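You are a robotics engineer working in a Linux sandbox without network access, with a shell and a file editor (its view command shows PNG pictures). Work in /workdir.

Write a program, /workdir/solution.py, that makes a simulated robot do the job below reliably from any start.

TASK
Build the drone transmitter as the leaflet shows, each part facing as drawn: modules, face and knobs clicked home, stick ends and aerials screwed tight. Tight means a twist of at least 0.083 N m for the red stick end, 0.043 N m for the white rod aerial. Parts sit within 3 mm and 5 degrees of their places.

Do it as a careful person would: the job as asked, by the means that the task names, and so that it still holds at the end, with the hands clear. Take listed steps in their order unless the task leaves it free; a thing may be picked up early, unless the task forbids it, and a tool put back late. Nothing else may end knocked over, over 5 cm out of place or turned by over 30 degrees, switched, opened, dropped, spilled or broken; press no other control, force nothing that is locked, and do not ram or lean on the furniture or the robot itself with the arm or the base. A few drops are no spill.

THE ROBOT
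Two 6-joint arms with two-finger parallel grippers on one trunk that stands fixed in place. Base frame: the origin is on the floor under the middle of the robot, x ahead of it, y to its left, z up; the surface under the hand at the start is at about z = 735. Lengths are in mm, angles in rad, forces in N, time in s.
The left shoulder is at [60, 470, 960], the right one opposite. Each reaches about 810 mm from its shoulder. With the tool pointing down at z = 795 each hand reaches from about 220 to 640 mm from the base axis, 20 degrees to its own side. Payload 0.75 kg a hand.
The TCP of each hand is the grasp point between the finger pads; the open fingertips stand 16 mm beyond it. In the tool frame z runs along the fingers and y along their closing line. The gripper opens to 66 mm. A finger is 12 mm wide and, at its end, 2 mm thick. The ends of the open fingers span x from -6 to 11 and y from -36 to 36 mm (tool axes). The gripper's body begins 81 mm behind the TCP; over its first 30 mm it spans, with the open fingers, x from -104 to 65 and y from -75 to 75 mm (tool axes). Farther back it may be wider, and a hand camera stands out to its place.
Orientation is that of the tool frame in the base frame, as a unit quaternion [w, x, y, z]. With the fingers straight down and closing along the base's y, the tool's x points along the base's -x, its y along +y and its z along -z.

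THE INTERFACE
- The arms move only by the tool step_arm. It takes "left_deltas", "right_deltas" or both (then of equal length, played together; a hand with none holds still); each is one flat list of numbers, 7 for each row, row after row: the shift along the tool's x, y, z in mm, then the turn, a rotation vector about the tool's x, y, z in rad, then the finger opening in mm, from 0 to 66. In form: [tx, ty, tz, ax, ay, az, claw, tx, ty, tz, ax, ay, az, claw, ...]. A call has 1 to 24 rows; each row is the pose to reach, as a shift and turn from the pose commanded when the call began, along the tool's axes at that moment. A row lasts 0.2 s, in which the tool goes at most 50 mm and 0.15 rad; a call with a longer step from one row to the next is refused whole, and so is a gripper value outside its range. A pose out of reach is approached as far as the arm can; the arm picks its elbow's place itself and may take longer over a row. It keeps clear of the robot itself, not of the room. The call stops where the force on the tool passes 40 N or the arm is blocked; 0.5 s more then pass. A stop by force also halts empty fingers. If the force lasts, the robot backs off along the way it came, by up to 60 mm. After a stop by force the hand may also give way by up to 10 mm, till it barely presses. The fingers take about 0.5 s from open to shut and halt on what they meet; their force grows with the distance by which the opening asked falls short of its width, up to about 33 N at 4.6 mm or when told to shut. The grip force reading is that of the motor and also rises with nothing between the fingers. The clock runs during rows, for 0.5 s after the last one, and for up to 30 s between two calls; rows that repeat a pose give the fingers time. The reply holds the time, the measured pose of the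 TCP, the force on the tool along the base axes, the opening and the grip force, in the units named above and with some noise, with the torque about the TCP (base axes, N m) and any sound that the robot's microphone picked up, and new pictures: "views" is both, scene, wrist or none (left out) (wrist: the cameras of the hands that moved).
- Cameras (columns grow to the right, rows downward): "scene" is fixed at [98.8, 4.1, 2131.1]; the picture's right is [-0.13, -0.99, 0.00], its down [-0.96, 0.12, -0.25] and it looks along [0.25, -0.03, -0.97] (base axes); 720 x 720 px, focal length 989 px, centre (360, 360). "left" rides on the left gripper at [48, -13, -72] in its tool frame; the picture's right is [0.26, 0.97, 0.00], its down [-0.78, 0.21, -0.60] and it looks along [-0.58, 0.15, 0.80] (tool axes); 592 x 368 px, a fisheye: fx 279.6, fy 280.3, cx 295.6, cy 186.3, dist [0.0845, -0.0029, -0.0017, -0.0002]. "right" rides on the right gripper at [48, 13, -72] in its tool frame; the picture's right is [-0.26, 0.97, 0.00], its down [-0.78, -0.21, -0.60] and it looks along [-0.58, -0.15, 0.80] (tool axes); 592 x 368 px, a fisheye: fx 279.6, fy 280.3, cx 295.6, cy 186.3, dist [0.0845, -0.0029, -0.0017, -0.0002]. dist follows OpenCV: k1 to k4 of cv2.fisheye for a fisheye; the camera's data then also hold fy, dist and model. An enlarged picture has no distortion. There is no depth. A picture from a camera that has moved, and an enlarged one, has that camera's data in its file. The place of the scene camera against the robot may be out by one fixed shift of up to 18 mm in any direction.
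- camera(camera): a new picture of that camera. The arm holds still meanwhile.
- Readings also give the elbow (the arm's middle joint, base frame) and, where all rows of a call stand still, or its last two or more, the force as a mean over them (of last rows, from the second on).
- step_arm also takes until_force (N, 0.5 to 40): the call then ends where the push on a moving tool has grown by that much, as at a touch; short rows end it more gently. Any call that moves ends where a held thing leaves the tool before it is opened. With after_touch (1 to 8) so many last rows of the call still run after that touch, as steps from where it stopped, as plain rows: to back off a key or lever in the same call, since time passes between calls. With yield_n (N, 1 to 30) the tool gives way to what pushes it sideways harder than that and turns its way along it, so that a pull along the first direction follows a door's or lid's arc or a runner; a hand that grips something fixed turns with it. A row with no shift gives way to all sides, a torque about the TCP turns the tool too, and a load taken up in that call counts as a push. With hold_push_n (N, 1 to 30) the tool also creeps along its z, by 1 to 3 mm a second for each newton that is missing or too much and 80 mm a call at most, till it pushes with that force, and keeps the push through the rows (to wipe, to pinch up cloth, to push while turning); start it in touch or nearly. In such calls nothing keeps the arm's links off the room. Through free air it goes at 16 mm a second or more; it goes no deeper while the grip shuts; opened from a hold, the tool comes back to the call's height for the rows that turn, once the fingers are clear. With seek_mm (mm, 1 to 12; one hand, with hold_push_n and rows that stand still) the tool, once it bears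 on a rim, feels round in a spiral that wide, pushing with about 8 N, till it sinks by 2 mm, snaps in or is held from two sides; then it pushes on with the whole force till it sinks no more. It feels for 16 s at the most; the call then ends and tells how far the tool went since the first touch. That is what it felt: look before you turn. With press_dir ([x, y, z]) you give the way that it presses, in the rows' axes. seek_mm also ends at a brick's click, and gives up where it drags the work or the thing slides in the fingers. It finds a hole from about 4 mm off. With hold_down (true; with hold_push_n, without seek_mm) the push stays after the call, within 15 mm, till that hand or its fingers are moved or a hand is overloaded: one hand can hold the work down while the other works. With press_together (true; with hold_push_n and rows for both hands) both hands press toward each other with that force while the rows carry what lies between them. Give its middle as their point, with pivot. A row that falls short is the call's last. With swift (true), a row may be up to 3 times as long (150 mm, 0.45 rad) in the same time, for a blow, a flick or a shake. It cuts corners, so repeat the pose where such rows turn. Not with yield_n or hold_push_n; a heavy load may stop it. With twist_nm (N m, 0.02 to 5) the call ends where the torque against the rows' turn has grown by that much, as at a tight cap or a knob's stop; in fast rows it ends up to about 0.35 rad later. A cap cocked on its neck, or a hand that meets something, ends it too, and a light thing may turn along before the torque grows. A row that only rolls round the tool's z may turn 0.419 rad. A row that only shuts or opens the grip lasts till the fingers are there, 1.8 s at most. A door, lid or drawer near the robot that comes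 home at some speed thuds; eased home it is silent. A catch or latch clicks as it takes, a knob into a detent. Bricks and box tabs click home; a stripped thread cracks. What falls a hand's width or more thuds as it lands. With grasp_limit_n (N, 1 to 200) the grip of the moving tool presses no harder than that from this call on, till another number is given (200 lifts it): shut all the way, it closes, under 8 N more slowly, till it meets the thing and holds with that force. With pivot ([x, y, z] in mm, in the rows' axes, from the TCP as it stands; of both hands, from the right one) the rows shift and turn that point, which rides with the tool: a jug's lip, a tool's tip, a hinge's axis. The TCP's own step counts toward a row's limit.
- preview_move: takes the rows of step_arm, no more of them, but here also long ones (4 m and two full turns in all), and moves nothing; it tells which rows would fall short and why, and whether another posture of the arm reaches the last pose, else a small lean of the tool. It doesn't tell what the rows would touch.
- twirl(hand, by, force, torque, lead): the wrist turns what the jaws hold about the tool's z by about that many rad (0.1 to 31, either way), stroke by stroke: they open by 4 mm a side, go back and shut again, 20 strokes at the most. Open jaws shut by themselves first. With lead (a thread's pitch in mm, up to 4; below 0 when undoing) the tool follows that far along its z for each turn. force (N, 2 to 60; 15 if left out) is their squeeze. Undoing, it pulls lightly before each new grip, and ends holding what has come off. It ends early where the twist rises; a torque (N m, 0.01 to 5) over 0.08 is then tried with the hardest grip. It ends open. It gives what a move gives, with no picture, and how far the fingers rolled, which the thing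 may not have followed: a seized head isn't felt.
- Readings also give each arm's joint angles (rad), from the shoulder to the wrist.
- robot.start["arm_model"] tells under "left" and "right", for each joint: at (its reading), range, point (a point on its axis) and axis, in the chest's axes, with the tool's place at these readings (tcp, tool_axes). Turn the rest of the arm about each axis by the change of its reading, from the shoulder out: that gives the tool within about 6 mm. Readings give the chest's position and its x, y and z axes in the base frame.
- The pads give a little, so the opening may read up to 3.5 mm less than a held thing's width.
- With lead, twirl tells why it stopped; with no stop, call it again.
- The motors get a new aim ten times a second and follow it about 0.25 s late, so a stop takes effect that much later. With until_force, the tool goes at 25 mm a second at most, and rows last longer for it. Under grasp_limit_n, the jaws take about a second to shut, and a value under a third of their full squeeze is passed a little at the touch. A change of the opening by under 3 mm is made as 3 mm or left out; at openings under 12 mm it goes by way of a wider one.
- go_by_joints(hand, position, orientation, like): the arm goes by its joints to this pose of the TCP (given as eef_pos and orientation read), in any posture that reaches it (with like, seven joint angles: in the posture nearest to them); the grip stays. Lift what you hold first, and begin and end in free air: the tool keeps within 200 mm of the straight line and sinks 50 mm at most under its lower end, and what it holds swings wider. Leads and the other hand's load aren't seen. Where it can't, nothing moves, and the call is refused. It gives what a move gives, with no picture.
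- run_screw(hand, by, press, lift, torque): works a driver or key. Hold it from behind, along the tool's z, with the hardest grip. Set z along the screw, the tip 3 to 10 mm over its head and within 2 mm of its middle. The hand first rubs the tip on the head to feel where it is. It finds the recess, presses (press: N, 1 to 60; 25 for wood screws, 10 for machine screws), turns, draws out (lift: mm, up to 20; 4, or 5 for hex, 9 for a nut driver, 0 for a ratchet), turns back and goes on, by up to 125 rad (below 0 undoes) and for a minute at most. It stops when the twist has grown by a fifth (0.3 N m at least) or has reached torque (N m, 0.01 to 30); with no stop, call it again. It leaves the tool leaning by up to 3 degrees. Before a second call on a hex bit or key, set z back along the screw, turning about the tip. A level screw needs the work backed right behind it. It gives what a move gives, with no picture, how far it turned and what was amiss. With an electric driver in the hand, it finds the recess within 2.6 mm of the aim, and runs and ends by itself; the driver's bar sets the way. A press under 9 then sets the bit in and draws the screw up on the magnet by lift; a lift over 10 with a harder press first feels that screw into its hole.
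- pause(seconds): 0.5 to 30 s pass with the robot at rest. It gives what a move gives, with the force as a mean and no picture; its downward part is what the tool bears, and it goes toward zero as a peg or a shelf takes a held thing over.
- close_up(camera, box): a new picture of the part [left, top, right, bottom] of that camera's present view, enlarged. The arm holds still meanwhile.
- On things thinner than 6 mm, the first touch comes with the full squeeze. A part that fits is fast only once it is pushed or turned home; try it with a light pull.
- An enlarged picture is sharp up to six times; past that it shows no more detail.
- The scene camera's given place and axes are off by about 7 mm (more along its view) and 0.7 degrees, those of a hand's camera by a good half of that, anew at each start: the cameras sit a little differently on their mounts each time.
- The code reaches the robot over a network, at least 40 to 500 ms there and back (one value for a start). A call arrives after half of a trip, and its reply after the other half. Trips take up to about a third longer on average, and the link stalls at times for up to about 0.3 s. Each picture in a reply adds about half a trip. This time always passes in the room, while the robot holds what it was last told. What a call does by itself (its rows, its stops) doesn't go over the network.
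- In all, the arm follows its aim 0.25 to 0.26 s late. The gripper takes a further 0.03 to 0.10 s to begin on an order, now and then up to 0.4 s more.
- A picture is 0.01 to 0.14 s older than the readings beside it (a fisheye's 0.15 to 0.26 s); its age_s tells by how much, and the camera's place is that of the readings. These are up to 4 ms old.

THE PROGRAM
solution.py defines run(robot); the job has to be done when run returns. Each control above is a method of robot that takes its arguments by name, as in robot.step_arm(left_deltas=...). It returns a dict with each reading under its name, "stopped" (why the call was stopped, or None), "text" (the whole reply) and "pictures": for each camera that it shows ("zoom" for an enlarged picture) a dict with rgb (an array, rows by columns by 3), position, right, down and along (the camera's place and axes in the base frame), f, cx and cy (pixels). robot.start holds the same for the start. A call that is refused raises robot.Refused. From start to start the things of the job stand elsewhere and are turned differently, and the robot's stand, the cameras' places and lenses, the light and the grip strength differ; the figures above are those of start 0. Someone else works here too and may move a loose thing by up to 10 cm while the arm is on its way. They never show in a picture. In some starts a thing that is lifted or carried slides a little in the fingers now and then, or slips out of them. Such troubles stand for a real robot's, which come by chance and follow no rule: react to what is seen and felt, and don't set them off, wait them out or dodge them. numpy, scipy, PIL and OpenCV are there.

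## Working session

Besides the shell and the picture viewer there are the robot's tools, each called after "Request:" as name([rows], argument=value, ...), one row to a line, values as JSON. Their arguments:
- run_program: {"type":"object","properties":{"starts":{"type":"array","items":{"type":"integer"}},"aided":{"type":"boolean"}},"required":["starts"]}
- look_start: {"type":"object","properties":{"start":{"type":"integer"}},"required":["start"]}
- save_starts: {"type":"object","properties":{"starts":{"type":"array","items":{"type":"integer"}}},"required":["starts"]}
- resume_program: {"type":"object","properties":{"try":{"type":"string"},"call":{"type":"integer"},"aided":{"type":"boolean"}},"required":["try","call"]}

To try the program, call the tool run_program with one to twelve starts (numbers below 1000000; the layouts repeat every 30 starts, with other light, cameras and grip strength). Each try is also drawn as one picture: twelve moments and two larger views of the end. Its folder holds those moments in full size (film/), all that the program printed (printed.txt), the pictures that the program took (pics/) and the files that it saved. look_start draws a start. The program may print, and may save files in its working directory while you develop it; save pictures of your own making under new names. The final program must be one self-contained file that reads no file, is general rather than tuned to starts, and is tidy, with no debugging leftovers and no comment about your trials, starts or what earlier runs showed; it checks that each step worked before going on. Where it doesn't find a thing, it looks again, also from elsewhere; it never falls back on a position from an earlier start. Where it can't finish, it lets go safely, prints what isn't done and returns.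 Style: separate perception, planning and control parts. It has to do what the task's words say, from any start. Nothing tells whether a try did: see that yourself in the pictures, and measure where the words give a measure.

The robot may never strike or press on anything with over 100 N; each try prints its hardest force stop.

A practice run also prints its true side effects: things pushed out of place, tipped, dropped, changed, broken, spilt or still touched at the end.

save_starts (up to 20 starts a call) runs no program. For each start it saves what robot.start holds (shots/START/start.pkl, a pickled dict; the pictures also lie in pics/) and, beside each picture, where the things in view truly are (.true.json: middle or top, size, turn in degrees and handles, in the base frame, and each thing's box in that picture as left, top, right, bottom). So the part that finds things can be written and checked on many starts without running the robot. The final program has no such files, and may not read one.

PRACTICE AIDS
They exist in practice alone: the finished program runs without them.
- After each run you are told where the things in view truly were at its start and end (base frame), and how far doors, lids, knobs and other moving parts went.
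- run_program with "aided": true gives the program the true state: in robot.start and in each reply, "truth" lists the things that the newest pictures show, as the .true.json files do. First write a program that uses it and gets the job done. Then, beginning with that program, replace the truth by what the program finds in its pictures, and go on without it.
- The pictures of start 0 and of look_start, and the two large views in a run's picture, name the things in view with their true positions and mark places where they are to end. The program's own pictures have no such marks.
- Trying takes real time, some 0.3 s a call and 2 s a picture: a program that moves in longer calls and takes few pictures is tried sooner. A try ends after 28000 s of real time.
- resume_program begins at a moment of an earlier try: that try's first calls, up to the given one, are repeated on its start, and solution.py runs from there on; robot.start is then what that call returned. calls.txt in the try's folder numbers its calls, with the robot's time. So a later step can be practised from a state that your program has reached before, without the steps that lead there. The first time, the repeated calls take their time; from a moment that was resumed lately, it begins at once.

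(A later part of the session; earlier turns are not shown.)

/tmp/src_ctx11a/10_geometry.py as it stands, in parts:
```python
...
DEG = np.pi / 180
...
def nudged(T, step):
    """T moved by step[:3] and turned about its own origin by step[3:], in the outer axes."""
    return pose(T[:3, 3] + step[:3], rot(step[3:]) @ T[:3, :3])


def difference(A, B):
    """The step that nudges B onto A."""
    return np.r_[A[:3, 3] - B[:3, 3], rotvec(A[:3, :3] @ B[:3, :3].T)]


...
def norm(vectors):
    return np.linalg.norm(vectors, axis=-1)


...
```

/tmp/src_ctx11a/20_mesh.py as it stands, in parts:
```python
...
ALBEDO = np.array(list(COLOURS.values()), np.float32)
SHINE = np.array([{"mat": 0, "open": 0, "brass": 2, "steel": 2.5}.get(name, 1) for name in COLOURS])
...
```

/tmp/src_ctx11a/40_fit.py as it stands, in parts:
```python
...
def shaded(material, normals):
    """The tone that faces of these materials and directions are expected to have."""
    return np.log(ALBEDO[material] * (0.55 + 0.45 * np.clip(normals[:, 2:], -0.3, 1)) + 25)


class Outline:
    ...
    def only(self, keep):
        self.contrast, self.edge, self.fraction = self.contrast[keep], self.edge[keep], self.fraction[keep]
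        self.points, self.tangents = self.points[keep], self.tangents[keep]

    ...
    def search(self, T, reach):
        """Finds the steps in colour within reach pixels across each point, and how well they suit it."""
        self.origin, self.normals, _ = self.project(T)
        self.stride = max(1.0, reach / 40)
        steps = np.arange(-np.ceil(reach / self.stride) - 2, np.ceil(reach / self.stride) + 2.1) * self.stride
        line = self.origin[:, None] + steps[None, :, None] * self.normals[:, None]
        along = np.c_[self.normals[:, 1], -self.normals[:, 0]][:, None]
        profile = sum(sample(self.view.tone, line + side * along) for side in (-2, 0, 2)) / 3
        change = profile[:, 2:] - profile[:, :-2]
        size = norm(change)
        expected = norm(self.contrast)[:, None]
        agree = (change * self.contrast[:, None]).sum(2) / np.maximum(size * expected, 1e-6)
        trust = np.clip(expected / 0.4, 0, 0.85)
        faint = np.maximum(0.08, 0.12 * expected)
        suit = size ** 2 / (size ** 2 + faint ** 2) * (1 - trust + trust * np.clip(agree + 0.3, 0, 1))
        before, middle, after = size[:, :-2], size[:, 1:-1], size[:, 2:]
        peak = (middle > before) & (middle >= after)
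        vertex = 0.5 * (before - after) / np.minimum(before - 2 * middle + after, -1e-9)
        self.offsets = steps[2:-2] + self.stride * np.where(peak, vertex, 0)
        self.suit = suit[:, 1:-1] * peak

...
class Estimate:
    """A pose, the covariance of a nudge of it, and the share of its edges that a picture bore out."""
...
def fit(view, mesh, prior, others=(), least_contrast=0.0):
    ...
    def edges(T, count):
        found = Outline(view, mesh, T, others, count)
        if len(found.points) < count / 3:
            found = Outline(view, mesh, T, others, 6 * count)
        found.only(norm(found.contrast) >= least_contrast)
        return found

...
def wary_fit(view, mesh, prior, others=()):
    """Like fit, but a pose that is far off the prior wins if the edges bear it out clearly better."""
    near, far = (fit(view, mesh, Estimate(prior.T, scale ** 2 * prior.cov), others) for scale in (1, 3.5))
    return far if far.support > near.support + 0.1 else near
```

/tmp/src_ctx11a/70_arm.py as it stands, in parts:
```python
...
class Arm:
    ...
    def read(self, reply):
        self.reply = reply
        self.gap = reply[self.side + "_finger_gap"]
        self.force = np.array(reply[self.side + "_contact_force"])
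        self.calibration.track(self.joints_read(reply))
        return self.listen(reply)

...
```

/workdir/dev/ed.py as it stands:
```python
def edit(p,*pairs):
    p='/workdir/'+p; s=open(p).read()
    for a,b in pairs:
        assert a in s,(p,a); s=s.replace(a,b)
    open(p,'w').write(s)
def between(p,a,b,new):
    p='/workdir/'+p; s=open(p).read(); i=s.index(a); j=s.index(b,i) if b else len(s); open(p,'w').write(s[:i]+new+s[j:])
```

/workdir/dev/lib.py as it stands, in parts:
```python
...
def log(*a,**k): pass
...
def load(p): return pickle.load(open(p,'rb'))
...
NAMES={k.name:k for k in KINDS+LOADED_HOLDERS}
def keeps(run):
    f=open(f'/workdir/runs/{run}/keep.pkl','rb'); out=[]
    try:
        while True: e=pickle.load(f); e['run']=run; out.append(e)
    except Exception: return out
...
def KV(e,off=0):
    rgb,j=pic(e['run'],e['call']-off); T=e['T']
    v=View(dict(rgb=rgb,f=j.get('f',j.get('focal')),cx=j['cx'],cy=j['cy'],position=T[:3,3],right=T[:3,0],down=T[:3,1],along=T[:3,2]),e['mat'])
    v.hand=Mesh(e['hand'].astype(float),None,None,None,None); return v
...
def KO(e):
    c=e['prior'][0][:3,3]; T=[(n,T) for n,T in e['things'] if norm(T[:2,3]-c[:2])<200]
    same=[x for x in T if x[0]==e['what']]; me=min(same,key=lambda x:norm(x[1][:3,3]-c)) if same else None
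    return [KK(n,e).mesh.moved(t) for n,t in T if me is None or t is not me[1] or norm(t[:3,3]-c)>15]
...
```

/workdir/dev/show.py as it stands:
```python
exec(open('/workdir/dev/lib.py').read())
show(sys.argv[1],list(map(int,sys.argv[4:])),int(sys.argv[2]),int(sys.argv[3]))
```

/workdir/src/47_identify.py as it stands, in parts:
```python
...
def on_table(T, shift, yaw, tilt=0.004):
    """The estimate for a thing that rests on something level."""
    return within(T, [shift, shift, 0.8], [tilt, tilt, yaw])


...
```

View /workdir/runs/044_start7/film.png

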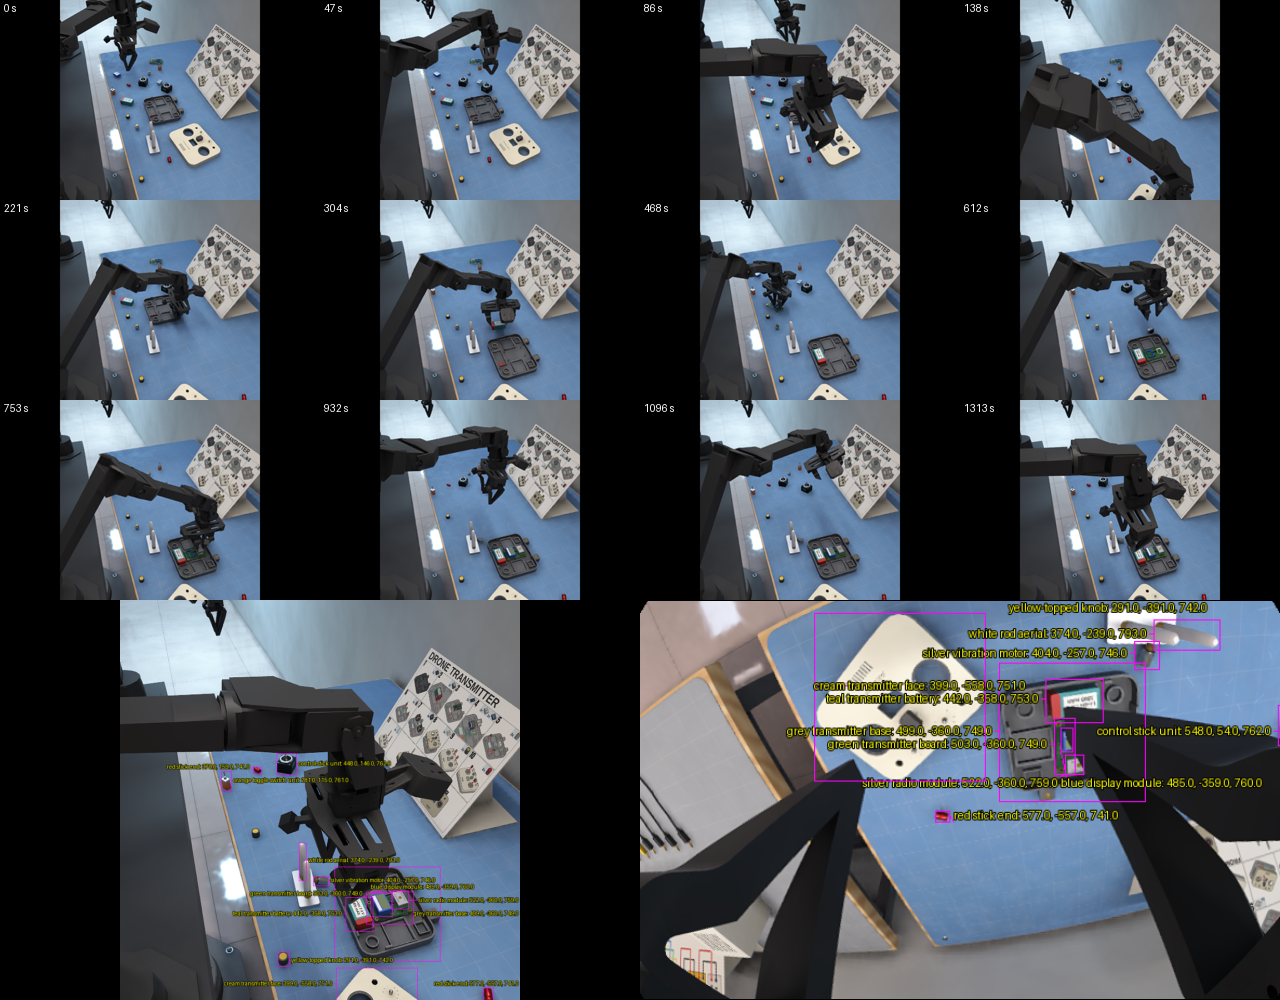

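```bash
cd /workdir && sed -n '/^0 677/,/^0 690/p' runs/044_start7/log.txt | cut -c1-150 | head -50; python3 dev/show.py 044_start7 4 330 679 680 681 682 683 684 685 686 687 688 689 690
```

```text
0 677 SETBACK the motor slipped
1 681 blob [410.9 -259.3 745.0] 318 None
0 690 rummage motor [0, 0, 0, 0, 0, 0, 0, 0]
```

View /tmp/m.png

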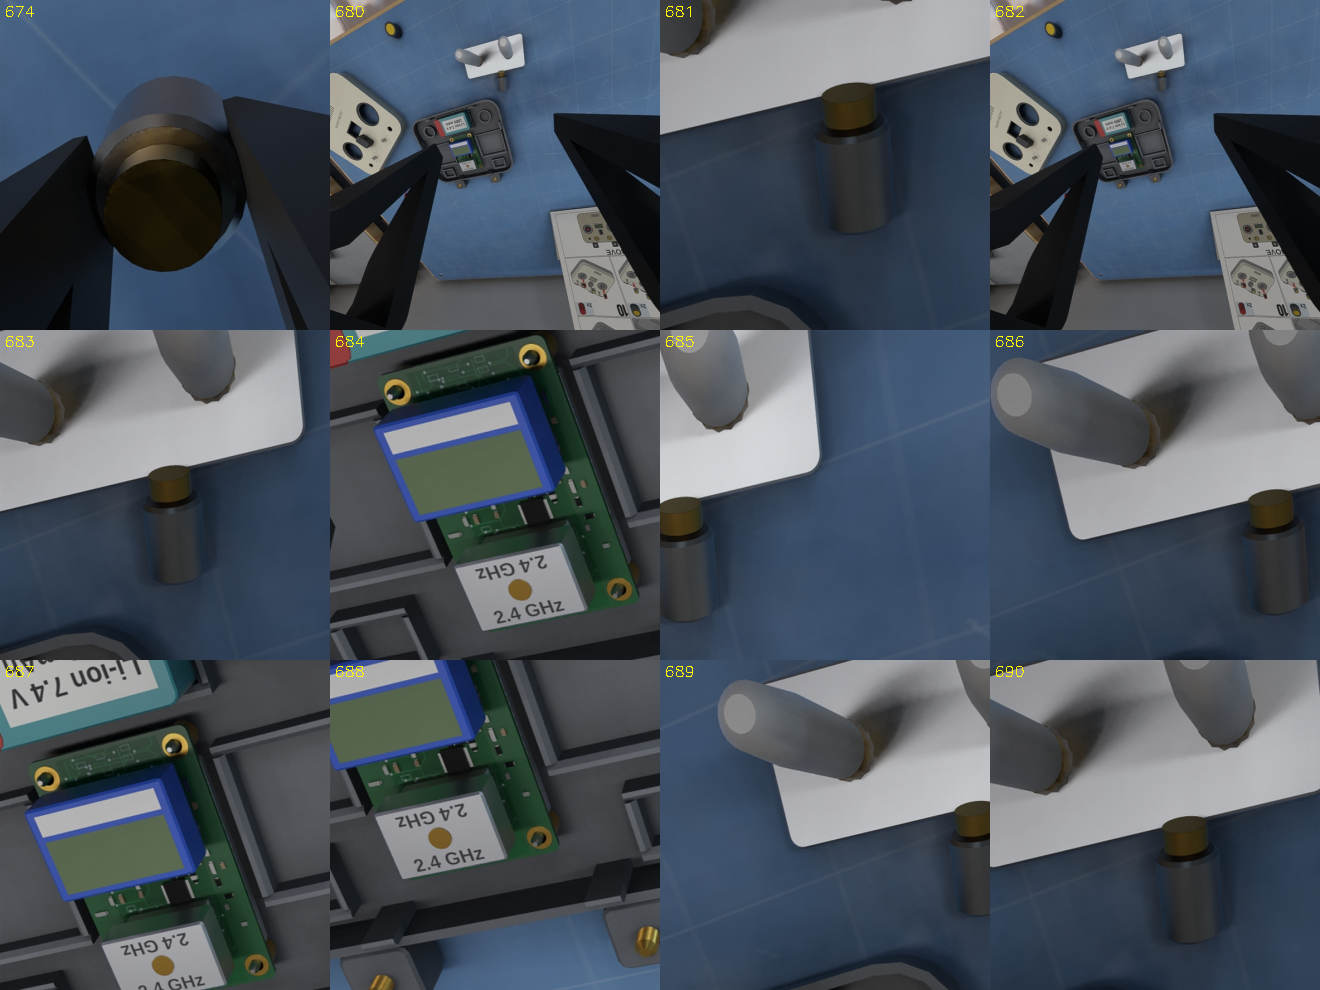

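```bash
cd /workdir && ls dev; sed -n 80,140p dev/lib.py; cat dev/t_rum.py
```

```text
G_aerial.pkl
G_base.pkl
G_battery.pkl
G_board.pkl
G_cap.pkl
G_display.pkl
G_face.pkl
G_knob.pkl
G_motor.pkl
G_radio.pkl
G_stick.pkl
G_toggle.pkl
build.py
cal0.pkl
cal5.pkl
cal9.pkl
cal_proto.py
chk_survey.py
close.pkl
colrows.pkl
colstat.py
crops.py
ed.py
exp_abs.py
exp_ctl.py
exp_drop.py
exp_e0.py
exp_e1.py
exp_j.py
exp_prev.py
exp_s1.py
exp_s2.py
exp_s3.py
exp_s4.py
exp_s5.py
exp_s6.py
exp_s7.py
exp_survey.py
exp_t.py
fingerfit.py
fuzz.py
grid_proto.py
harness.py
heights.py
lg
lib.py
mini.py
mont.py
prep.py
prep2.py
reach.py
rum.py
shapefit.py
shapes_t.py
shapes_t0.py
show.py
slides.py
sum.py
t_ident.py
t_plan.py
t_rest.py
t_rum.py
threads.py
zooms.pkl
    for x in np.arange(np.ceil(xl[0]/grid[0])*grid[0],xl[1],grid[0]): cv2.line(im,(X(x),0),(X(x),size[1]),(225,)*3); cv2.putText(im,'%g'%round(x,2),(X(x),size[1]-3),0,.33,(0,0,0))
    for y in np.arange(np.ceil(yl[0]/grid[1])*grid[1],yl[1],grid[1]): cv2.line(im,(0,Y(y)),(size[0],Y(y)),(225,)*3 if y else (120,)*3); cv2.putText(im,'%g'%y,(1,Y(y)),0,.33,(0,0,0))
    for xs,ys,c,r in series:
        for x,y in zip(xs,ys): cv2.circle(im,(X(x),Y(y)),r,c,-1)
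    cv2.putText(im,title,(40,14),0,.5,(0,0,0)); cv2.rectangle(im,(0,0),size,(0,0,0)); return im
def sheet(ims,cols): cv2.imwrite('/tmp/m.png',np.vstack([np.hstack(ims[k:k+cols]) for k in range(0,len(ims),cols)])[...,::-1])
def job_at(run,call=None):
    calls=sorted(int(p.split('ck_')[1][:-4]) for p in glob.glob(f'/workdir/runs/{run}/ck_*.pkl')); call=max(c for c in calls if call is None or c<=call)
    class U(pickle.Unpickler):
        def persistent_load(self,n): return None if n=='robot' else globals()[n[6:]] if n.startswith('class ') else NAMES[n]
    return U(open(f'/workdir/runs/{run}/ck_{call}.pkl','rb')).load()
exec(open('/workdir/dev/lib.py').read())
CASES=[('043_start11',724,9999,'motor',(340,-185,749)),('043_start10',786,1121,'motor',(400,-140,752)),('043_start15',1584,1677,'stick unit',(403,-82,776)),('043_start18',1167,1422,'stick unit',(360,-196,765))]
CASES+=[('041_start11',773,9999,'motor',(328,-162,749)),('041_start4',599,9999,'radio module',(384,-143,752)),('041_start6',670,9999,'motor',(447,-113,755)),('041_start8',324,646,'radio module',(399.6,-129.7,750.5)),('041_start6',362,446,'radio module',(391,-197.6,756.6))]
def wide_call(run,e):
    P=pic_files(run); return max(c for c in P if c<=e['call'] and pic(run,c)[1]['f']<420)
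def cases():
    for run,a,b,name,at in CASES:
        at=np.array(at,float)
        for e in keeps(run):
            if e['tag']!='suspects' or not a<e['call']<=b or e['what']!=name or norm((e['prior'][0][:3,3]-at)[:2])>120: continue
            w=wide_call(run,e); O=[KK(n,e).mesh.moved(t) for n,t in e['things'] if norm(t[:2,3]-at[:2])<300]
            wide=KV(e,e['call']-w); zs=[KV(e,e['call']-c) for c in range(w+1,e['call']+1)]
            yield run,w,NAMES[name],at,e['prior'][0][:3,3],wide,zs,O
if __name__=='__main__':
    ims=[];lab=[]
    for run,w,kind,at,point,wide,zs,O in cases():
        S=suspects(wide,kind,point,O); d=norm(wide.project(S)-wide.project(at))*norm(wide.local(at))/wide.f
        k=int(d.argmin()); z=min(zs,key=lambda z:norm(z.project(at)-z.size/2))
        spot=z.on_plane((z.size/2)[None],S[k][2])[0]
        got=[]; _j=judge
        def judge2(sw,kind,found,enough=np.inf):
            m,p=sw.merit(kind.mesh,found.T); got.append((found.support,m/max(p,1),found.T)); return _j(sw,kind,found,enough)
        judge=judge2; G=GOOD_SUPPORT; GOOD_SUPPORT=0.0
        t=time.time(); find_astray(z,kind,spot,O); judge=_j; GOOD_SUPPORT=G
        got.sort(key=lambda g:-g[0])
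        print(run[4:],w,kind.name,'rank',k,'of',len(S),'off %.0f'%d.min(),['s%.2f g%.2f d%.0f'%(s,g,norm(apply(T,kind.middle)-at)) for s,g,T in got[:4]],'%.1fs'%(time.time()-t))
        ims.append(draw(z,kind.mesh,got[0][2],250,.45) if got else z.rgb); lab.append('%s %d'%(run[9:],w))
    mont(ims,7,220,labels=lab)
```

```bash
cd /workdir && cat dev/t_ident.py | head -40 && python3 - <<'E'
import re
s=open('dev/t_rum.py').read()
s=s.replace("def wide_call","CASES+=[('044_start7',677,9999,'motor',(409,-257,746)),('044_start10',743,9999,'motor',(356,-214,755)),('044_start13',528,9999,'radio module',(385,-134,759))]\ndef wide_call",1)
open('dev/t_rum.py','w').write(s)
E
timeout 560 python3 dev/t_rum.py 2>&1 | cut -c1-170 | tail -70
```

```text
exec(open('/workdir/dev/lib.py').read())
Z=load('dev/zooms.pkl'); t0=time.time(); bad=[]; res=[]
kinds=[k for k in KINDS if k not in (HOLDER,AERIAL)]+[FULL_HOLDER]
for n,e in enumerate(Z):
    v=V(e)
    if not v.inside(v.project(e['blob']['corners']),0).all(): continue
    R=identify(v,Blob(**e['blob']),kinds); e['R']=[(a,b,c,t.kind.name,t.T) for a,b,c,t in R]
    name={'aerial':'holder with aerials'}.get(e['name'],e['name'] or 'knob')
    if not R: print(n,name,'none'); bad.append((n,None)); continue
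    t=R[0][3]; ok=t.kind.name==name
    if ok and t.kind is not FULL_HOLDER and e['name']:
        d=difference(t.T,e['truth']); yaw=wrap(d[5],t.kind.period) if t.kind.period else 0
        if t.kind is CAP: yaw=np.arccos(t.T[:3,2]@e['truth'][:3,2])
        dm=t.middle-apply(e['truth'],t.kind.middle)
        res.append((name,e['side'],e['start'],*dm,yaw/DEG,R[0][1],R[0][2],R[1][0]/R[0][0] if len(R)>1 else 0))
        ok=abs(yaw)<0.1
    if not ok: bad.append((n,t)); print(n,e['start'],name,[(t.kind.name,round(a),round(float(b),2),round(float(c),2),round(yaw_of(t.T)/DEG)) for a,b,c,t in R])
print((time.time()-t0)/len(Z))
for k in kinds:
    r=np.array([x[3:] for x in res if x[0]==k.name])
    if len(r): print('%-14s'%k.name,len(r),'dz',np.percentile(r[:,2],[10,90]),'yaw',np.percentile(abs(r[:,3]),[50,100]),'gain',np.percentile(r[:,4],[0,50]),'sup',np.percentile(r[:,5],[0,50]),'rival',np.percentile(r[:,6],[50,90,100]))
pickle.dump(Z,open('dev/zooms.pkl','wb'))
mont([draw(V(Z[n]),t.kind.mesh,t.T,200) if t else Z[n]['rgb'] for n,t in bad][:50],10,190,labels=['%d %s'%(n,t.kind.name if t else '') for n,t in bad][:50])
start11 728 motor rank 4 of 8 off 8 ['s0.51 g0.17 d11', 's0.43 g0.01 d1', 's0.30 g-0.18 d31', 's0.30 g-0.35 d13'] 1.2s
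start11 808 motor rank 2 of 8 off 12 ['s0.51 g0.04 d7', 's0.51 g0.04 d6', 's0.30 g-0.19 d6', 's0.29 g-0.15 d5'] 1.5s
start11 901 motor rank 0 of 8 off 13 ['s0.46 g-0.08 d3', 's0.17 g-0.56 d10', 's0.17 g-0.54 d6', 's0.17 g-0.43 d6'] 1.2s
start11 986 motor rank 5 of 8 off 13 ['s0.32 g-0.14 d25', 's0.31 g-0.14 d26', 's0.27 g-0.10 d5', 's0.26 g-0.18 d12'] 1.5s
start10 790 motor rank 2 of 8 off 33 ['s0.37 g-0.68 d55', 's0.28 g-0.17 d39', 's0.22 g0.07 d43', 's0.20 g-0.13 d43'] 1.3s
start10 867 motor rank 3 of 8 off 27 ['s0.64 g0.33 d21', 's0.63 g0.38 d20', 's0.59 g0.24 d22', 's0.56 g0.31 d21'] 1.5s
start10 1003 motor rank 2 of 8 off 32 ['s0.40 g-0.53 d60', 's0.39 g-0.62 d64', 's0.30 g-0.56 d39', 's0.26 g-0.40 d45'] 1.3s
start10 1109 motor rank 4 of 8 off 28 ['s0.28 g0.15 d26', 's0.25 g0.17 d22', 's0.22 g0.00 d34', 's0.21 g-0.52 d27'] 1.3s
start15 1588 stick unit rank 2 of 3 off 10 ['s0.56 g0.52 d1', 's0.56 g0.57 d1', 's0.52 g0.55 d1', 's0.49 g0.52 d16'] 1.9s
start15 1665 stick unit rank 1 of 8 off 2 ['s0.58 g0.61 d2', 's0.57 g0.57 d2', 's0.56 g0.63 d2', 's0.54 g0.58 d1'] 2.0s
start18 1171 stick unit rank 1 of 6 off 15 ['s0.53 g0.94 d3', 's0.51 g0.52 d20', 's0.50 g0.93 d4', 's0.49 g0.85 d5'] 1.9s
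start18 1252 stick unit rank 0 of 8 off 17 ['s0.53 g1.12 d19', 's0.52 g1.14 d19', 's0.52 g1.12 d19', 's0.47 g1.45 d2'] 2.3s
start18 1337 stick unit rank 0 of 5 off 20 ['s0.58 g1.03 d19', 's0.51 g1.07 d20', 's0.38 g0.93 d20', 's0.30 g1.01 d23'] 1.9s
start18 1415 stick unit rank 0 of 3 off 13 ['s0.56 g1.37 d1', 's0.48 g1.37 d4', 's0.46 g0.95 d17', 's0.45 g1.36 d5'] 2.0s
start11 777 motor rank 4 of 8 off 15 ['s0.73 g0.26 d12', 's0.70 g0.32 d12', 's0.54 g0.11 d5', 's0.54 g0.10 d5'] 1.3s
start11 853 motor rank 3 of 8 off 22 ['s0.67 g0.36 d12', 's0.50 g0.21 d4', 's0.48 g0.21 d4', 's0.38 g-0.45 d20'] 1.5s
start11 943 motor rank 1 of 8 off 24 ['s0.32 g0.21 d26', 's0.29 g0.16 d26', 's0.29 g0.18 d26', 's0.28 g0.15 d26'] 1.4s
start11 1028 motor rank 4 of 8 off 18 ['s0.76 g0.36 d13', 's0.53 g0.19 d5', 's0.53 g0.19 d6', 's0.53 g0.19 d5'] 1.6s
start4 603 radio module rank 1 of 8 off 39 ['s0.45 g0.22 d47', 's0.33 g0.41 d46', 's0.16 g0.40 d46', 's0.15 g0.42 d43'] 1.4s
start4 685 radio module rank 5 of 8 off 10 ['s0.50 g-0.14 d12', 's0.40 g-0.27 d13', 's0.34 g0.12 d13', 's0.31 g-0.00 d9'] 1.6s
start4 770 radio module rank 6 of 8 off 10 ['s0.73 g0.24 d12', 's0.73 g0.24 d12', 's0.72 g0.23 d12', 's0.32 g0.09 d8'] 1.4s
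start4 845 radio module rank 3 of 8 off 8 ['s0.43 g-0.16 d8', 's0.40 g-0.18 d10', 's0.33 g0.15 d19', 's0.26 g-0.25 d12'] 1.5s
start6 674 motor rank 7 of 8 off 13 ['s0.37 g0.26 d2', 's0.33 g0.09 d15', 's0.32 g0.07 d13', 's0.32 g0.08 d14'] 1.5s
start6 739 motor rank 5 of 8 off 15 ['s0.66 g0.45 d13', 's0.58 g0.28 d3', 's0.58 g0.30 d3', 's0.39 g0.49 d12'] 1.6s
start6 755 motor rank 1 of 8 off 9 ['s0.63 g0.47 d1', 's0.60 g0.49 d7', 's0.60 g0.50 d7', 's0.33 g0.47 d5'] 1.5s
start6 771 motor rank 0 of 7 off 8 ['s0.58 g0.48 d6', 's0.58 g0.48 d6', 's0.55 g0.54 d6', 's0.55 g0.53 d6'] 1.8s
start6 838 motor rank 6 of 8 off 14 ['s0.70 g0.55 d15', 's0.66 g0.41 d11', 's0.65 g0.41 d10', 's0.61 g0.35 d8'] 1.7s
start6 854 motor rank 0 of 8 off 9 ['s0.64 g0.51 d2', 's0.64 g0.53 d2', 's0.64 g0.50 d2', 's0.60 g0.58 d7'] 1.6s
start6 874 motor rank 4 of 8 off 16 ['s0.61 g0.31 d10', 's0.61 g0.25 d9', 's0.61 g0.29 d10', 's0.58 g0.28 d10'] 1.6s
start6 939 motor rank 5 of 8 off 15 ['s0.67 g0.42 d12', 's0.67 g0.42 d12', 's0.66 g0.40 d11', 's0.59 g0.29 d2'] 1.6s
start6 1019 motor rank 2 of 8 off 51 ['s0.30 g-0.23 d73', 's0.29 g-0.19 d71', 's0.26 g-0.47 d87', 's0.24 g0.08 d72'] 1.5s
start6 1096 motor rank 6 of 8 off 7 ['s0.28 g-0.08 d5', 's0.28 g-0.16 d5', 's0.24 g-0.09 d3'] 1.6s
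start8 328 radio module rank 1 of 8 off 7 ['s0.82 g0.77 d6', 's0.82 g0.77 d6', 's0.82 g0.77 d6', 's0.82 g0.77 d6'] 1.5s
start8 418 radio module rank 3 of 8 off 4 ['s0.53 g0.11 d2', 's0.50 g0.17 d10', 's0.49 g0.17 d10', 's0.49 g0.15 d9'] 1.7s
start8 536 radio module rank 1 of 8 off 3 ['s0.82 g0.75 d9', 's0.82 g0.76 d9', 's0.82 g0.75 d9', 's0.65 g0.75 d11'] 1.5s
start8 634 radio module rank 1 of 8 off 2 ['s0.72 g0.50 d3', 's0.67 g0.46 d0', 's0.65 g0.57 d6', 's0.54 g0.12 d2'] 1.8s
start6 366 radio module rank 0 of 8 off 28 ['s0.44 g0.38 d33', 's0.43 g0.47 d28', 's0.43 g0.47 d27', 's0.41 g0.44 d25'] 1.5s
start6 434 radio module rank 4 of 8 off 9 ['s0.46 g0.52 d35', 's0.40 g0.87 d32', 's0.36 g0.80 d33', 's0.32 g0.07 d12'] 1.6s
start7 682 motor rank 0 of 8 off 5 ['s0.30 g1.44 d2', 's0.13 g1.14 d5', 's0.13 g1.22 d4', 's0.13 g1.10 d6'] 1.5s
start10 747 motor rank 7 of 8 off 40 ['s0.29 g0.10 d54', 's0.25 g-0.12 d51', 's0.23 g-0.37 d52', 's0.23 g0.08 d49'] 1.4s
start10 825 motor rank 6 of 8 off 14 ['s0.17 g-0.34 d61', 's0.10 g-0.22 d46', 's0.09 g-0.22 d46', 's0.09 g-0.22 d47'] 1.6s
start10 876 motor rank 1 of 8 off 153 ['s0.42 g-0.13 d10', 's0.28 g-0.01 d5', 's0.23 g0.05 d14', 's0.22 g0.03 d5'] 1.6s
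start10 960 motor rank 3 of 8 off 14 ['s0.32 g-0.29 d34', 's0.32 g-0.31 d34', 's0.27 g-0.27 d33', 's0.26 g-0.32 d32'] 1.4s
start10 1068 motor rank 5 of 8 off 35 ['s0.26 g0.03 d73', 's0.26 g0.02 d73', 's0.25 g-0.62 d73', 's0.25 g0.09 d74'] 1.5s
start13 532 radio module rank 2 of 8 off 5 ['s0.40 g0.36 d8', 's0.40 g0.35 d8', 's0.38 g0.51 d10', 's0.36 g0.31 d10'] 1.4s
start13 598 radio module rank 2 of 8 off 8 ['s0.55 g0.35 d2', 's0.50 g0.35 d4', 's0.47 g0.59 d6', 's0.41 g0.34 d7'] 1.6s
start13 679 radio module rank 1 of 8 off 11 ['s0.43 g0.20 d43', 's0.40 g0.19 d49', 's0.35 g-0.42 d44', 's0.35 g0.52 d10'] 1.4s
start13 754 radio module rank 3 of 8 off 23 ['s0.47 g-0.05 d37', 's0.34 g0.00 d42', 's0.18 g0.00 d48', 's0.17 g-0.05 d47'] 1.4s
```

```bash
cd /workdir && cat dev/harness.py | head -70; cat > dev/t_refit.py <<'E'
# refit kept views of a run with the present sources; store results for comparison
exec(open('/workdir/dev/lib.py').read())
out={}
for run in sys.argv[2:]:
    for e in keeps(run):
        if e['tag'] not in('load','inspect','judge') or e['what'] not in('motor','radio module','toggle switch','stick unit','aerial'): continue
        if e['tag']=='judge' and e['found'][2]<0.33: continue
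        try: v=KV(e)
        except KeyError: continue
        k=NAMES[e['what']]; O=KO(e)
        prior=Estimate(e['prior'][0],e['prior'][1]) if e['tag']!='judge' else on_table(nudged(e['prior'][0],np.r_[1,-1,0,0,0,0.02*bool(k.period)]),1.5,.05*bool(k.period))
        f=wary_fit(v,k.mesh,prior,O)
        out[run,e['call'],e['tag'],e['what']]=(f.T,f.support)
pickle.dump(out,open(sys.argv[1],'wb')); print(len(out))
E
python3 - <<'E'
exec(open('/workdir/dev/lib.py').read())
e=[e for e in keeps('042_start90') if e['tag']=='load'][0]; print({k:(type(v),len(v) if hasattr(v,'__len__') else v) for k,v in e.items()})
E
```

```text
import pickle, io, time, os, traceback, json
CONFIG = json.load(open('/workdir/dev/config.json'))
_out = open('log.txt', 'w'); _keep = open('keep.pkl', 'wb'); CALLS = [0]; _last = {}
_NAMES = {k.name: k for k in KINDS + LOADED_HOLDERS}
def _fmt(x):
    if isinstance(x, np.ndarray):
        if x.shape == (6,): return '[%.1f %.1f %.1f | %.1f %.1f %.1f]' % (*x[:3], *(x[3:] / DEG))
        return '[' + ' '.join('%.1f' % v for v in x.ravel()) + ']'
    if isinstance(x, tuple): return ' '.join(map(_fmt, x))
    if isinstance(x, float): return '%.2f' % x
    return str(x)
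def log(*a, level=0):
    print(level, CALLS[0], *map(_fmt, a), file=_out, flush=True)
def keep(tag, view, what, prior, found, others):
    if CONFIG.get('keep', True):
        f32 = lambda m: dict(quads=m.quads.astype(np.float32), material=m.material.astype(np.uint8))
        what = what.name
        pickle.dump(dict(tag=tag, call=_last['pic'], T=view.T, mat=view.usual_mat, hand=view.hand.quads.astype(np.float32), what=what,
                         prior=(prior.T, prior.cov), found=(found.T, found.cov, found.support),
                         seats=list(SEATS), things=[(t.kind.name, t.T) for t in _last['job'].scene.things]), _keep); _keep.flush()
class _P(pickle.Pickler):
    def persistent_id(self, o):
        if isinstance(o, Kind) and o is _NAMES.get(o.name): return o.name
        if isinstance(o, Proxy): return 'robot'
        if isinstance(o, type) and o.__name__ in globals() and o is globals()[o.__name__] and o.__module__ == Job.__module__: return 'class ' + o.__name__
class _U(pickle.Unpickler):
    def persistent_load(self, n): return _last['robot'] if n == 'robot' else globals()[n[6:]] if n.startswith('class ') else _NAMES[n]
def checkpoint(job):
    s = job.__dict__.pop('survey', None); _P(open('ck_%d.pkl' % CALLS[0], 'wb')).dump(job); log('CHECKPOINT', 't %.0f' % _last.get('t', 0), 'cpu %.0f' % time.process_time())
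    if CONFIG.get('stop') and len(job.scene.fitted) >= CONFIG['stop']: raise Stuck('dev stop')
_cmd = {}; _jf = open('joints.pkl', 'wb')
def _joints(kw, r):
    for w in _last['job'].workers:
        rows = kw.get(w.side + '_deltas')
        if rows:
            rows = np.reshape(rows, (-1, 7)); q = w.joints_read(r); C = _cmd.get(w.side, w.chain.forward(w.q))
            way = [w.chain.joints(C @ pose(x[:3], rot(x[3:6]))) for x in rows]
            _cmd[w.side] = w.chain.forward(q if r['stopped'] else way[-1])
            pickle.dump(dict(call=CALLS[0], side=w.side, before=w.chain.joints(C), way=np.array(way), q0=w.q, q=q, load=w.load and w.load.kind.name, stopped=r['stopped'],
                             lever=w.chain.load(q), force=r[w.side + '_contact_force'], by=[f.name for f in traceback.extract_stack()[-7:-2]]), _jf); _jf.flush()
class Proxy:
    def __init__(self, robot): self._r = robot; self.start = robot.start; self.Refused = robot.Refused
    def __getattr__(self, name):
        def call(**kw):
            r = getattr(self._r, name)(**kw); CALLS[0] += 1; _last['t'] = r.get('time_s', _last.get('t'))
            if name == 'step_arm': _joints(kw, r)
            if name == 'go_by_joints': _cmd[kw['hand']] = pose(kw['position'], Rotation.from_quat(np.roll(kw['orientation'], -1)).as_matrix())
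            if name == 'close_up': _last['pic'] = CALLS[0]
            else:
                extra = [l for l in r['text'].splitlines() if not l.startswith(('left', 'right', 'time_s', 'chest', 'stopped', 'stops so far'))]
                if extra or r['stopped']: log('REPLY', name, r['stopped'], extra)
            return r
        return call
_Job = Job
SEATS = []; _join = Scene.join_to_base
def _j(self, thing, seat): SEATS.append((thing.kind.name, seat)); self.seats_dev = list(SEATS); _join(self, thing, seat)
Scene.join_to_base = _j
def _make(robot):
    if CONFIG.get('resume'):
        job = _U(open('/workdir/runs/%s/ck_%d.pkl' % tuple(CONFIG['resume']), 'rb')).load(); CALLS[0] = CONFIG['resume'][1]
    else: job = _Job(robot)
    _last['job'] = job; SEATS[:] = getattr(job.scene, 'seats_dev', [])
    return job
def run(robot):
    _last['robot'] = robot = Proxy(robot); job = _make(robot)
    try:
        (experiment if 'experiment' in globals() else main)(job)
    except Exception as e: log('EXC', traceback.format_exc()); print(repr(e))
    log('END', 't %.0f' % _last.get('t', 0), 'cpu %.0f' % time.process_time())
def main(job):
{'tag': (<class 'str'>, 4), 'call': (<class 'int'>, 99), 'T': (<class 'numpy.ndarray'>, 4), 'mat': (<class 'numpy.ndarray'>, 3), 'hand': (<class 'numpy.ndarray'>, 44), 'what': (<class 'str'>, 4), 'prior': (<class 'tuple'>, 2), 'found': (<class 'tuple'>, 3), 'seats': (<class 'list'>, 0), 'things': (<class 'list'>, 19), 'run': (<class 'str'>, 11)}
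```

```bash
cd /workdir && cp -r src /tmp/src_ctx12a && R="042_start90 042_start93 042_start95 042_start97 042_start99 042_start101 042_start104 042_start107" && time timeout 560 python3 dev/t_refit.py /tmp/refit0.pkl $R 2>&1 | tail -3
```

```text
690
real	0m49.348s
user	0m46.579s
sys	0m1.642s
```

```bash
cd /workdir && python3 - <<'E'
exec(open('/workdir/dev/ed.py').read())
edit('src/40_fit.py',
('''    """The tone that faces of these materials and directions are expected to have."""
    return np.log(ALBEDO[material] * (0.55 + 0.45 * np.clip(normals[:, 2:], -0.3, 1)) + 25)
''','''    """The two tones that faces of these materials and directions may have; metal can mirror something dark."""
    colours = ALBEDO[material] * (0.55 + 0.45 * np.clip(normals[:, 2:], -0.3, 1))
    return np.log(np.stack([colours, colours / np.maximum(SHINE[material, None], 1)], 1) + 25)
'''),
('''        expected = norm(self.contrast)[:, None]
        agree = (change * self.contrast[:, None]).sum(2) / np.maximum(size * expected, 1e-6)
        trust = np.clip(expected / 0.4, 0, 0.85)
        faint = np.maximum(0.08, 0.12 * expected)
        suit = size ** 2 / (size ** 2 + faint ** 2) * (1 - trust + trust * np.clip(agree + 0.3, 0, 1))
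''','''        expected = norm(self.contrast).T[..., None]
        agree = np.einsum("nmc,nkc->knm", change, self.contrast) / np.maximum(size * expected, 1e-6)
        trust = np.clip(expected / 0.4, 0, 0.85)
        faint = np.maximum(0.08, 0.12 * expected)
        suit = (size ** 2 / (size ** 2 + faint ** 2) * (1 - trust + trust * np.clip(agree + 0.3, 0, 1))).max(0)
'''),
('found.only(norm(found.contrast) >= least_contrast)','found.only(norm(found.contrast[:, 0]) >= least_contrast)'))
E
R="042_start90 042_start93 042_start95 042_start97 042_start99 042_start101 042_start104 042_start107"; timeout 560 python3 dev/t_refit.py /tmp/refit1.pkl $R 2>&1 | tail -3
cat > dev/t_cmp.py <<'E'
exec(open('/workdir/dev/lib.py').read())
A,B=load(sys.argv[1]),load(sys.argv[2])
for what in ('motor','radio module','toggle switch','stick unit','aerial'):
  for tag in ('judge','load','inspect'):
    K=[k for k in A if k[2:]==(tag,what)]
    if not K: continue
    d=np.array([difference(A[k][0],B[k][0]) for k in K]); s=np.array([(A[k][1],B[k][1]) for k in K])
    print('%-14s %-8s'%(what,tag),len(K),'shift',np.percentile(norm(d[:,:3]),[50,90,100]),'turn',np.percentile(norm(d[:,3:])/DEG,[50,90,100]),'sup min',s.min(0),'med',np.median(s,0), K[norm(d[:,:3]).argmax()][:2])
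E
python3 dev/t_cmp.py /tmp/refit0.pkl /tmp/refit1.pkl; timeout 400 python3 dev/t_rum.py 2>&1 | cut -c1-170 | tail -70
```

```text
690
motor          judge    78 shift [0.01 0.06 0.13] turn [0.01 0.02 0.03] sup min [0.43 0.45] med [0.6  0.64] ('042_start101', 55)
motor          load     58 shift [0.01 0.03 0.08] turn [0.02 0.04 0.07] sup min [0.54 0.6 ] med [0.67 0.71] ('042_start97', 525)
motor          inspect  16 shift [0.06 0.11 0.2 ] turn [0.05 0.14 0.2 ] sup min [0.6  0.66] med [0.7  0.76] ('042_start101', 610)
radio module   judge    50 shift [0.01 0.57 1.43] turn [0.01 0.13 0.33] sup min [0.41 0.43] med [0.64 0.65] ('042_start90', 383)
radio module   load     38 shift [0.12 1.13 3.09] turn [0.18 2.01 9.88] sup min [0.11 0.14] med [0.62 0.68] ('042_start99', 296)
radio module   inspect  8 shift [0.08 0.44 0.88] turn [0.08 0.75 1.3 ] sup min [0.63 0.66] med [0.73 0.74] ('042_start104', 400)
toggle switch  judge    90 shift [0.09 0.33 1.55] turn [0.05 0.14 0.45] sup min [0.33 0.34] med [0.52 0.56] ('042_start99', 689)
toggle switch  load     67 shift [0.15 0.75 2.4 ] turn [0.14 0.4  2.54] sup min [0.5  0.55] med [0.6  0.65] ('042_start90', 718)
toggle switch  inspect  16 shift [0.23 0.5  0.58] turn [0.11 0.55 0.72] sup min [0.5  0.53] med [0.61 0.63] ('042_start90', 791)
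stick unit     judge    96 shift [0.01 0.02 0.24] turn [0.01 0.04 3.44] sup min [0.37 0.41] med [0.72 0.75] ('042_start90', 65)
stick unit     load     68 shift [0.01 0.02 0.04] turn [0.02 0.03 0.07] sup min [0.53 0.57] med [0.66 0.7 ] ('042_start90', 884)
stick unit     inspect  16 shift [0.02 0.05 0.12] turn [0.02 0.04 0.13] sup min [0.59 0.62] med [0.71 0.73] ('042_start95', 926)
aerial         judge    32 shift [0. 0. 0.] turn [0. 0. 0.] sup min [0.48 0.48] med [0.62 0.62] ('042_start93', 1564)
aerial         load     41 shift [0.   0.   0.01] turn [0.   0.   0.02] sup min [0.37 0.37] med [0.45 0.45] ('042_start95', 1590)
aerial         inspect  16 shift [0.   0.   0.02] turn [0. 0. 0.] sup min [0.45 0.45] med [0.56 0.56] ('042_start101', 1551)
start11 728 motor rank 4 of 8 off 8 ['s0.69 g0.04 d2', 's0.69 g0.04 d2', 's0.61 g0.03 d2', 's0.52 g0.10 d9'] 1.3s
start11 808 motor rank 2 of 8 off 12 ['s0.56 g-0.01 d0', 's0.52 g0.02 d4', 's0.38 g-0.26 d30', 's0.35 g-0.17 d4'] 1.5s
start11 901 motor rank 0 of 8 off 13 ['s0.51 g-0.06 d5', 's0.39 g-0.37 d5', 's0.21 g-0.24 d36', 's0.21 g-0.38 d6'] 1.3s
start11 986 motor rank 5 of 8 off 13 ['s0.38 g-0.15 d27', 's0.36 g-0.15 d26', 's0.35 g-0.14 d25', 's0.30 g-0.14 d10'] 1.5s
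start10 790 motor rank 2 of 8 off 33 ['s0.44 g-0.46 d38', 's0.39 g-0.65 d55', 's0.30 g-0.54 d50', 's0.24 g-1.00 d55'] 1.3s
start10 867 motor rank 3 of 8 off 27 ['s0.68 g0.39 d24', 's0.68 g0.35 d22', 's0.63 g0.34 d25', 's0.59 g0.23 d22'] 1.5s
start10 1003 motor rank 2 of 8 off 32 ['s0.42 g-0.52 d60', 's0.39 g-0.63 d65', 's0.37 g-0.56 d42', 's0.32 g-0.42 d67'] 1.3s
start10 1109 motor rank 4 of 8 off 28 ['s0.28 g0.15 d26', 's0.26 g0.17 d25', 's0.25 g0.17 d22', 's0.23 g0.18 d18'] 1.4s
start15 1588 stick unit rank 2 of 3 off 10 ['s0.58 g0.52 d1', 's0.57 g0.56 d1', 's0.54 g0.55 d1', 's0.49 g0.52 d16'] 1.8s
start15 1665 stick unit rank 1 of 8 off 2 ['s0.61 g0.61 d2', 's0.60 g0.57 d2', 's0.59 g0.63 d2', 's0.57 g0.56 d1'] 2.1s
start18 1171 stick unit rank 1 of 6 off 15 ['s0.58 g0.94 d3', 's0.52 g0.93 d4', 's0.51 g0.52 d20', 's0.50 g0.89 d4'] 1.9s
start18 1252 stick unit rank 0 of 8 off 17 ['s0.53 g1.12 d19', 's0.53 g1.46 d2', 's0.52 g1.14 d19', 's0.52 g1.12 d19'] 2.2s
start18 1337 stick unit rank 0 of 5 off 20 ['s0.58 g1.03 d19', 's0.51 g1.07 d20', 's0.41 g0.93 d20', 's0.33 g0.95 d21'] 1.8s
start18 1415 stick unit rank 0 of 3 off 13 ['s0.57 g1.36 d1', 's0.49 g1.36 d5', 's0.47 g1.36 d6', 's0.46 g0.95 d17'] 2.1s
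start11 777 motor rank 4 of 8 off 15 ['s0.72 g0.31 d12', 's0.64 g0.12 d5', 's0.62 g0.11 d5', 's0.62 g0.11 d5'] 1.4s
start11 853 motor rank 3 of 8 off 22 ['s0.68 g0.39 d12', 's0.67 g0.40 d12', 's0.66 g0.21 d4', 's0.66 g0.20 d4'] 1.6s
start11 943 motor rank 1 of 8 off 24 ['s0.43 g0.25 d27', 's0.34 g0.23 d27', 's0.30 g0.17 d26', 's0.28 g0.15 d26'] 1.3s
start11 1028 motor rank 4 of 8 off 18 ['s0.63 g0.17 d5', 's0.62 g0.19 d5', 's0.61 g0.19 d5', 's0.61 g0.19 d5'] 1.6s
start4 603 radio module rank 1 of 8 off 39 ['s0.48 g0.22 d47', 's0.35 g0.40 d46', 's0.17 g0.38 d49', 's0.17 g0.63 d46'] 1.5s
start4 685 radio module rank 5 of 8 off 10 ['s0.53 g-0.14 d11', 's0.40 g-0.27 d13', 's0.40 g0.03 d9', 's0.37 g0.12 d16'] 1.7s
start4 770 radio module rank 6 of 8 off 10 ['s0.71 g0.23 d11', 's0.67 g0.25 d8', 's0.66 g0.25 d9', 's0.33 g0.09 d8'] 1.5s
start4 845 radio module rank 3 of 8 off 8 ['s0.44 g-0.16 d12', 's0.42 g-0.18 d13', 's0.37 g0.04 d10', 's0.32 g0.28 d13'] 1.6s
start6 674 motor rank 7 of 8 off 13 ['s0.42 g0.27 d2', 's0.41 g0.26 d2', 's0.40 g0.06 d22', 's0.37 g0.06 d15'] 1.5s
start6 739 motor rank 5 of 8 off 15 ['s0.68 g0.28 d3', 's0.65 g0.30 d2', 's0.64 g0.31 d2', 's0.41 g0.53 d14'] 1.5s
start6 755 motor rank 1 of 8 off 9 ['s0.71 g0.50 d4', 's0.71 g0.47 d3', 's0.70 g0.47 d4', 's0.58 g0.38 d4'] 1.5s
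start6 771 motor rank 0 of 7 off 8 ['s0.67 g0.50 d2', 's0.66 g0.46 d3', 's0.65 g0.47 d4', 's0.61 g0.52 d6'] 1.7s
start6 838 motor rank 6 of 8 off 14 ['s0.70 g0.31 d3', 's0.66 g0.30 d2', 's0.65 g0.30 d2', 's0.65 g0.35 d2'] 1.7s
start6 854 motor rank 0 of 8 off 9 ['s0.72 g0.54 d4', 's0.72 g0.52 d3', 's0.71 g0.51 d3', 's0.68 g0.51 d4'] 1.6s
start6 874 motor rank 4 of 8 off 16 ['s0.63 g0.24 d1', 's0.62 g0.25 d1', 's0.61 g0.28 d10', 's0.50 g0.19 d2'] 1.5s
start6 939 motor rank 5 of 8 off 15 ['s0.69 g0.30 d2', 's0.69 g0.28 d2', 's0.69 g0.30 d2', 's0.68 g0.30 d2'] 1.6s
start6 1019 motor rank 2 of 8 off 51 ['s0.35 g-0.39 d86', 's0.32 g-0.23 d70', 's0.30 g-0.23 d73', 's0.27 g-0.02 d69'] 1.4s
start6 1096 motor rank 6 of 8 off 7 ['s0.33 g-0.08 d5', 's0.32 g-0.17 d5', 's0.31 g-0.10 d4'] 1.5s
start8 328 radio module rank 1 of 8 off 7 ['s0.83 g0.77 d6', 's0.83 g0.77 d6', 's0.82 g0.77 d6', 's0.82 g0.77 d6'] 1.5s
start8 418 radio module rank 3 of 8 off 4 ['s0.53 g0.16 d9', 's0.53 g0.14 d9', 's0.53 g0.16 d9', 's0.53 g0.17 d2'] 1.6s
start8 536 radio module rank 1 of 8 off 3 ['s0.83 g0.75 d9', 's0.83 g0.75 d9', 's0.83 g0.76 d9', 's0.65 g0.75 d11'] 1.3s
start8 634 radio module rank 1 of 8 off 2 ['s0.81 g0.48 d1', 's0.73 g0.50 d3', 's0.58 g0.02 d4', 's0.58 g0.56 d5'] 1.5s
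start6 366 radio module rank 0 of 8 off 28 ['s0.46 g0.47 d27', 's0.46 g0.49 d28', 's0.45 g0.36 d33', 's0.40 g0.47 d30'] 1.2s
start6 434 radio module rank 4 of 8 off 9 ['s0.50 g0.52 d35', 's0.41 g0.87 d32', 's0.37 g0.80 d32', 's0.37 g0.07 d12'] 1.4s
start7 682 motor rank 0 of 8 off 5 ['s0.34 g1.49 d5', 's0.14 g1.12 d7', 's0.14 g1.04 d9', 's0.14 g1.11 d10'] 1.4s
start10 747 motor rank 7 of 8 off 40 ['s0.29 g0.10 d54', 's0.24 g0.08 d49', 's0.24 g-0.13 d51', 's0.23 g-0.38 d52'] 1.2s
start10 825 motor rank 6 of 8 off 14 ['s0.17 g-0.34 d61', 's0.13 g-0.22 d45', 's0.13 g-0.22 d46', 's0.11 g-0.22 d47'] 1.3s
start10 876 motor rank 1 of 8 off 153 ['s0.40 g0.03 d7', 's0.40 g-0.14 d5', 's0.40 g-0.11 d5', 's0.37 g-0.03 d6'] 1.4s
start10 960 motor rank 3 of 8 off 14 ['s0.32 g-0.27 d34', 's0.32 g-0.30 d34', 's0.28 g-0.31 d33', 's0.28 g-0.33 d33'] 1.3s
start10 1068 motor rank 5 of 8 off 35 ['s0.26 g0.03 d73', 's0.26 g0.02 d73', 's0.26 g-0.60 d72', 's0.25 g0.09 d74'] 1.4s
start13 532 radio module rank 2 of 8 off 5 ['s0.43 g0.36 d8', 's0.42 g0.34 d8', 's0.39 g0.52 d10', 's0.39 g0.49 d8'] 1.3s
start13 598 radio module rank 2 of 8 off 8 ['s0.58 g0.36 d2', 's0.50 g0.34 d5', 's0.48 g0.59 d6', 's0.47 g0.33 d3'] 1.5s
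start13 679 radio module rank 1 of 8 off 11 ['s0.43 g0.20 d43', 's0.40 g0.19 d49', 's0.37 g0.52 d10', 's0.35 g-0.42 d44'] 1.3s
start13 754 radio module rank 3 of 8 off 23 ['s0.47 g-0.05 d37', 's0.36 g0.00 d42', 's0.34 g-0.33 d23', 's0.20 g0.01 d48'] 1.3s
```

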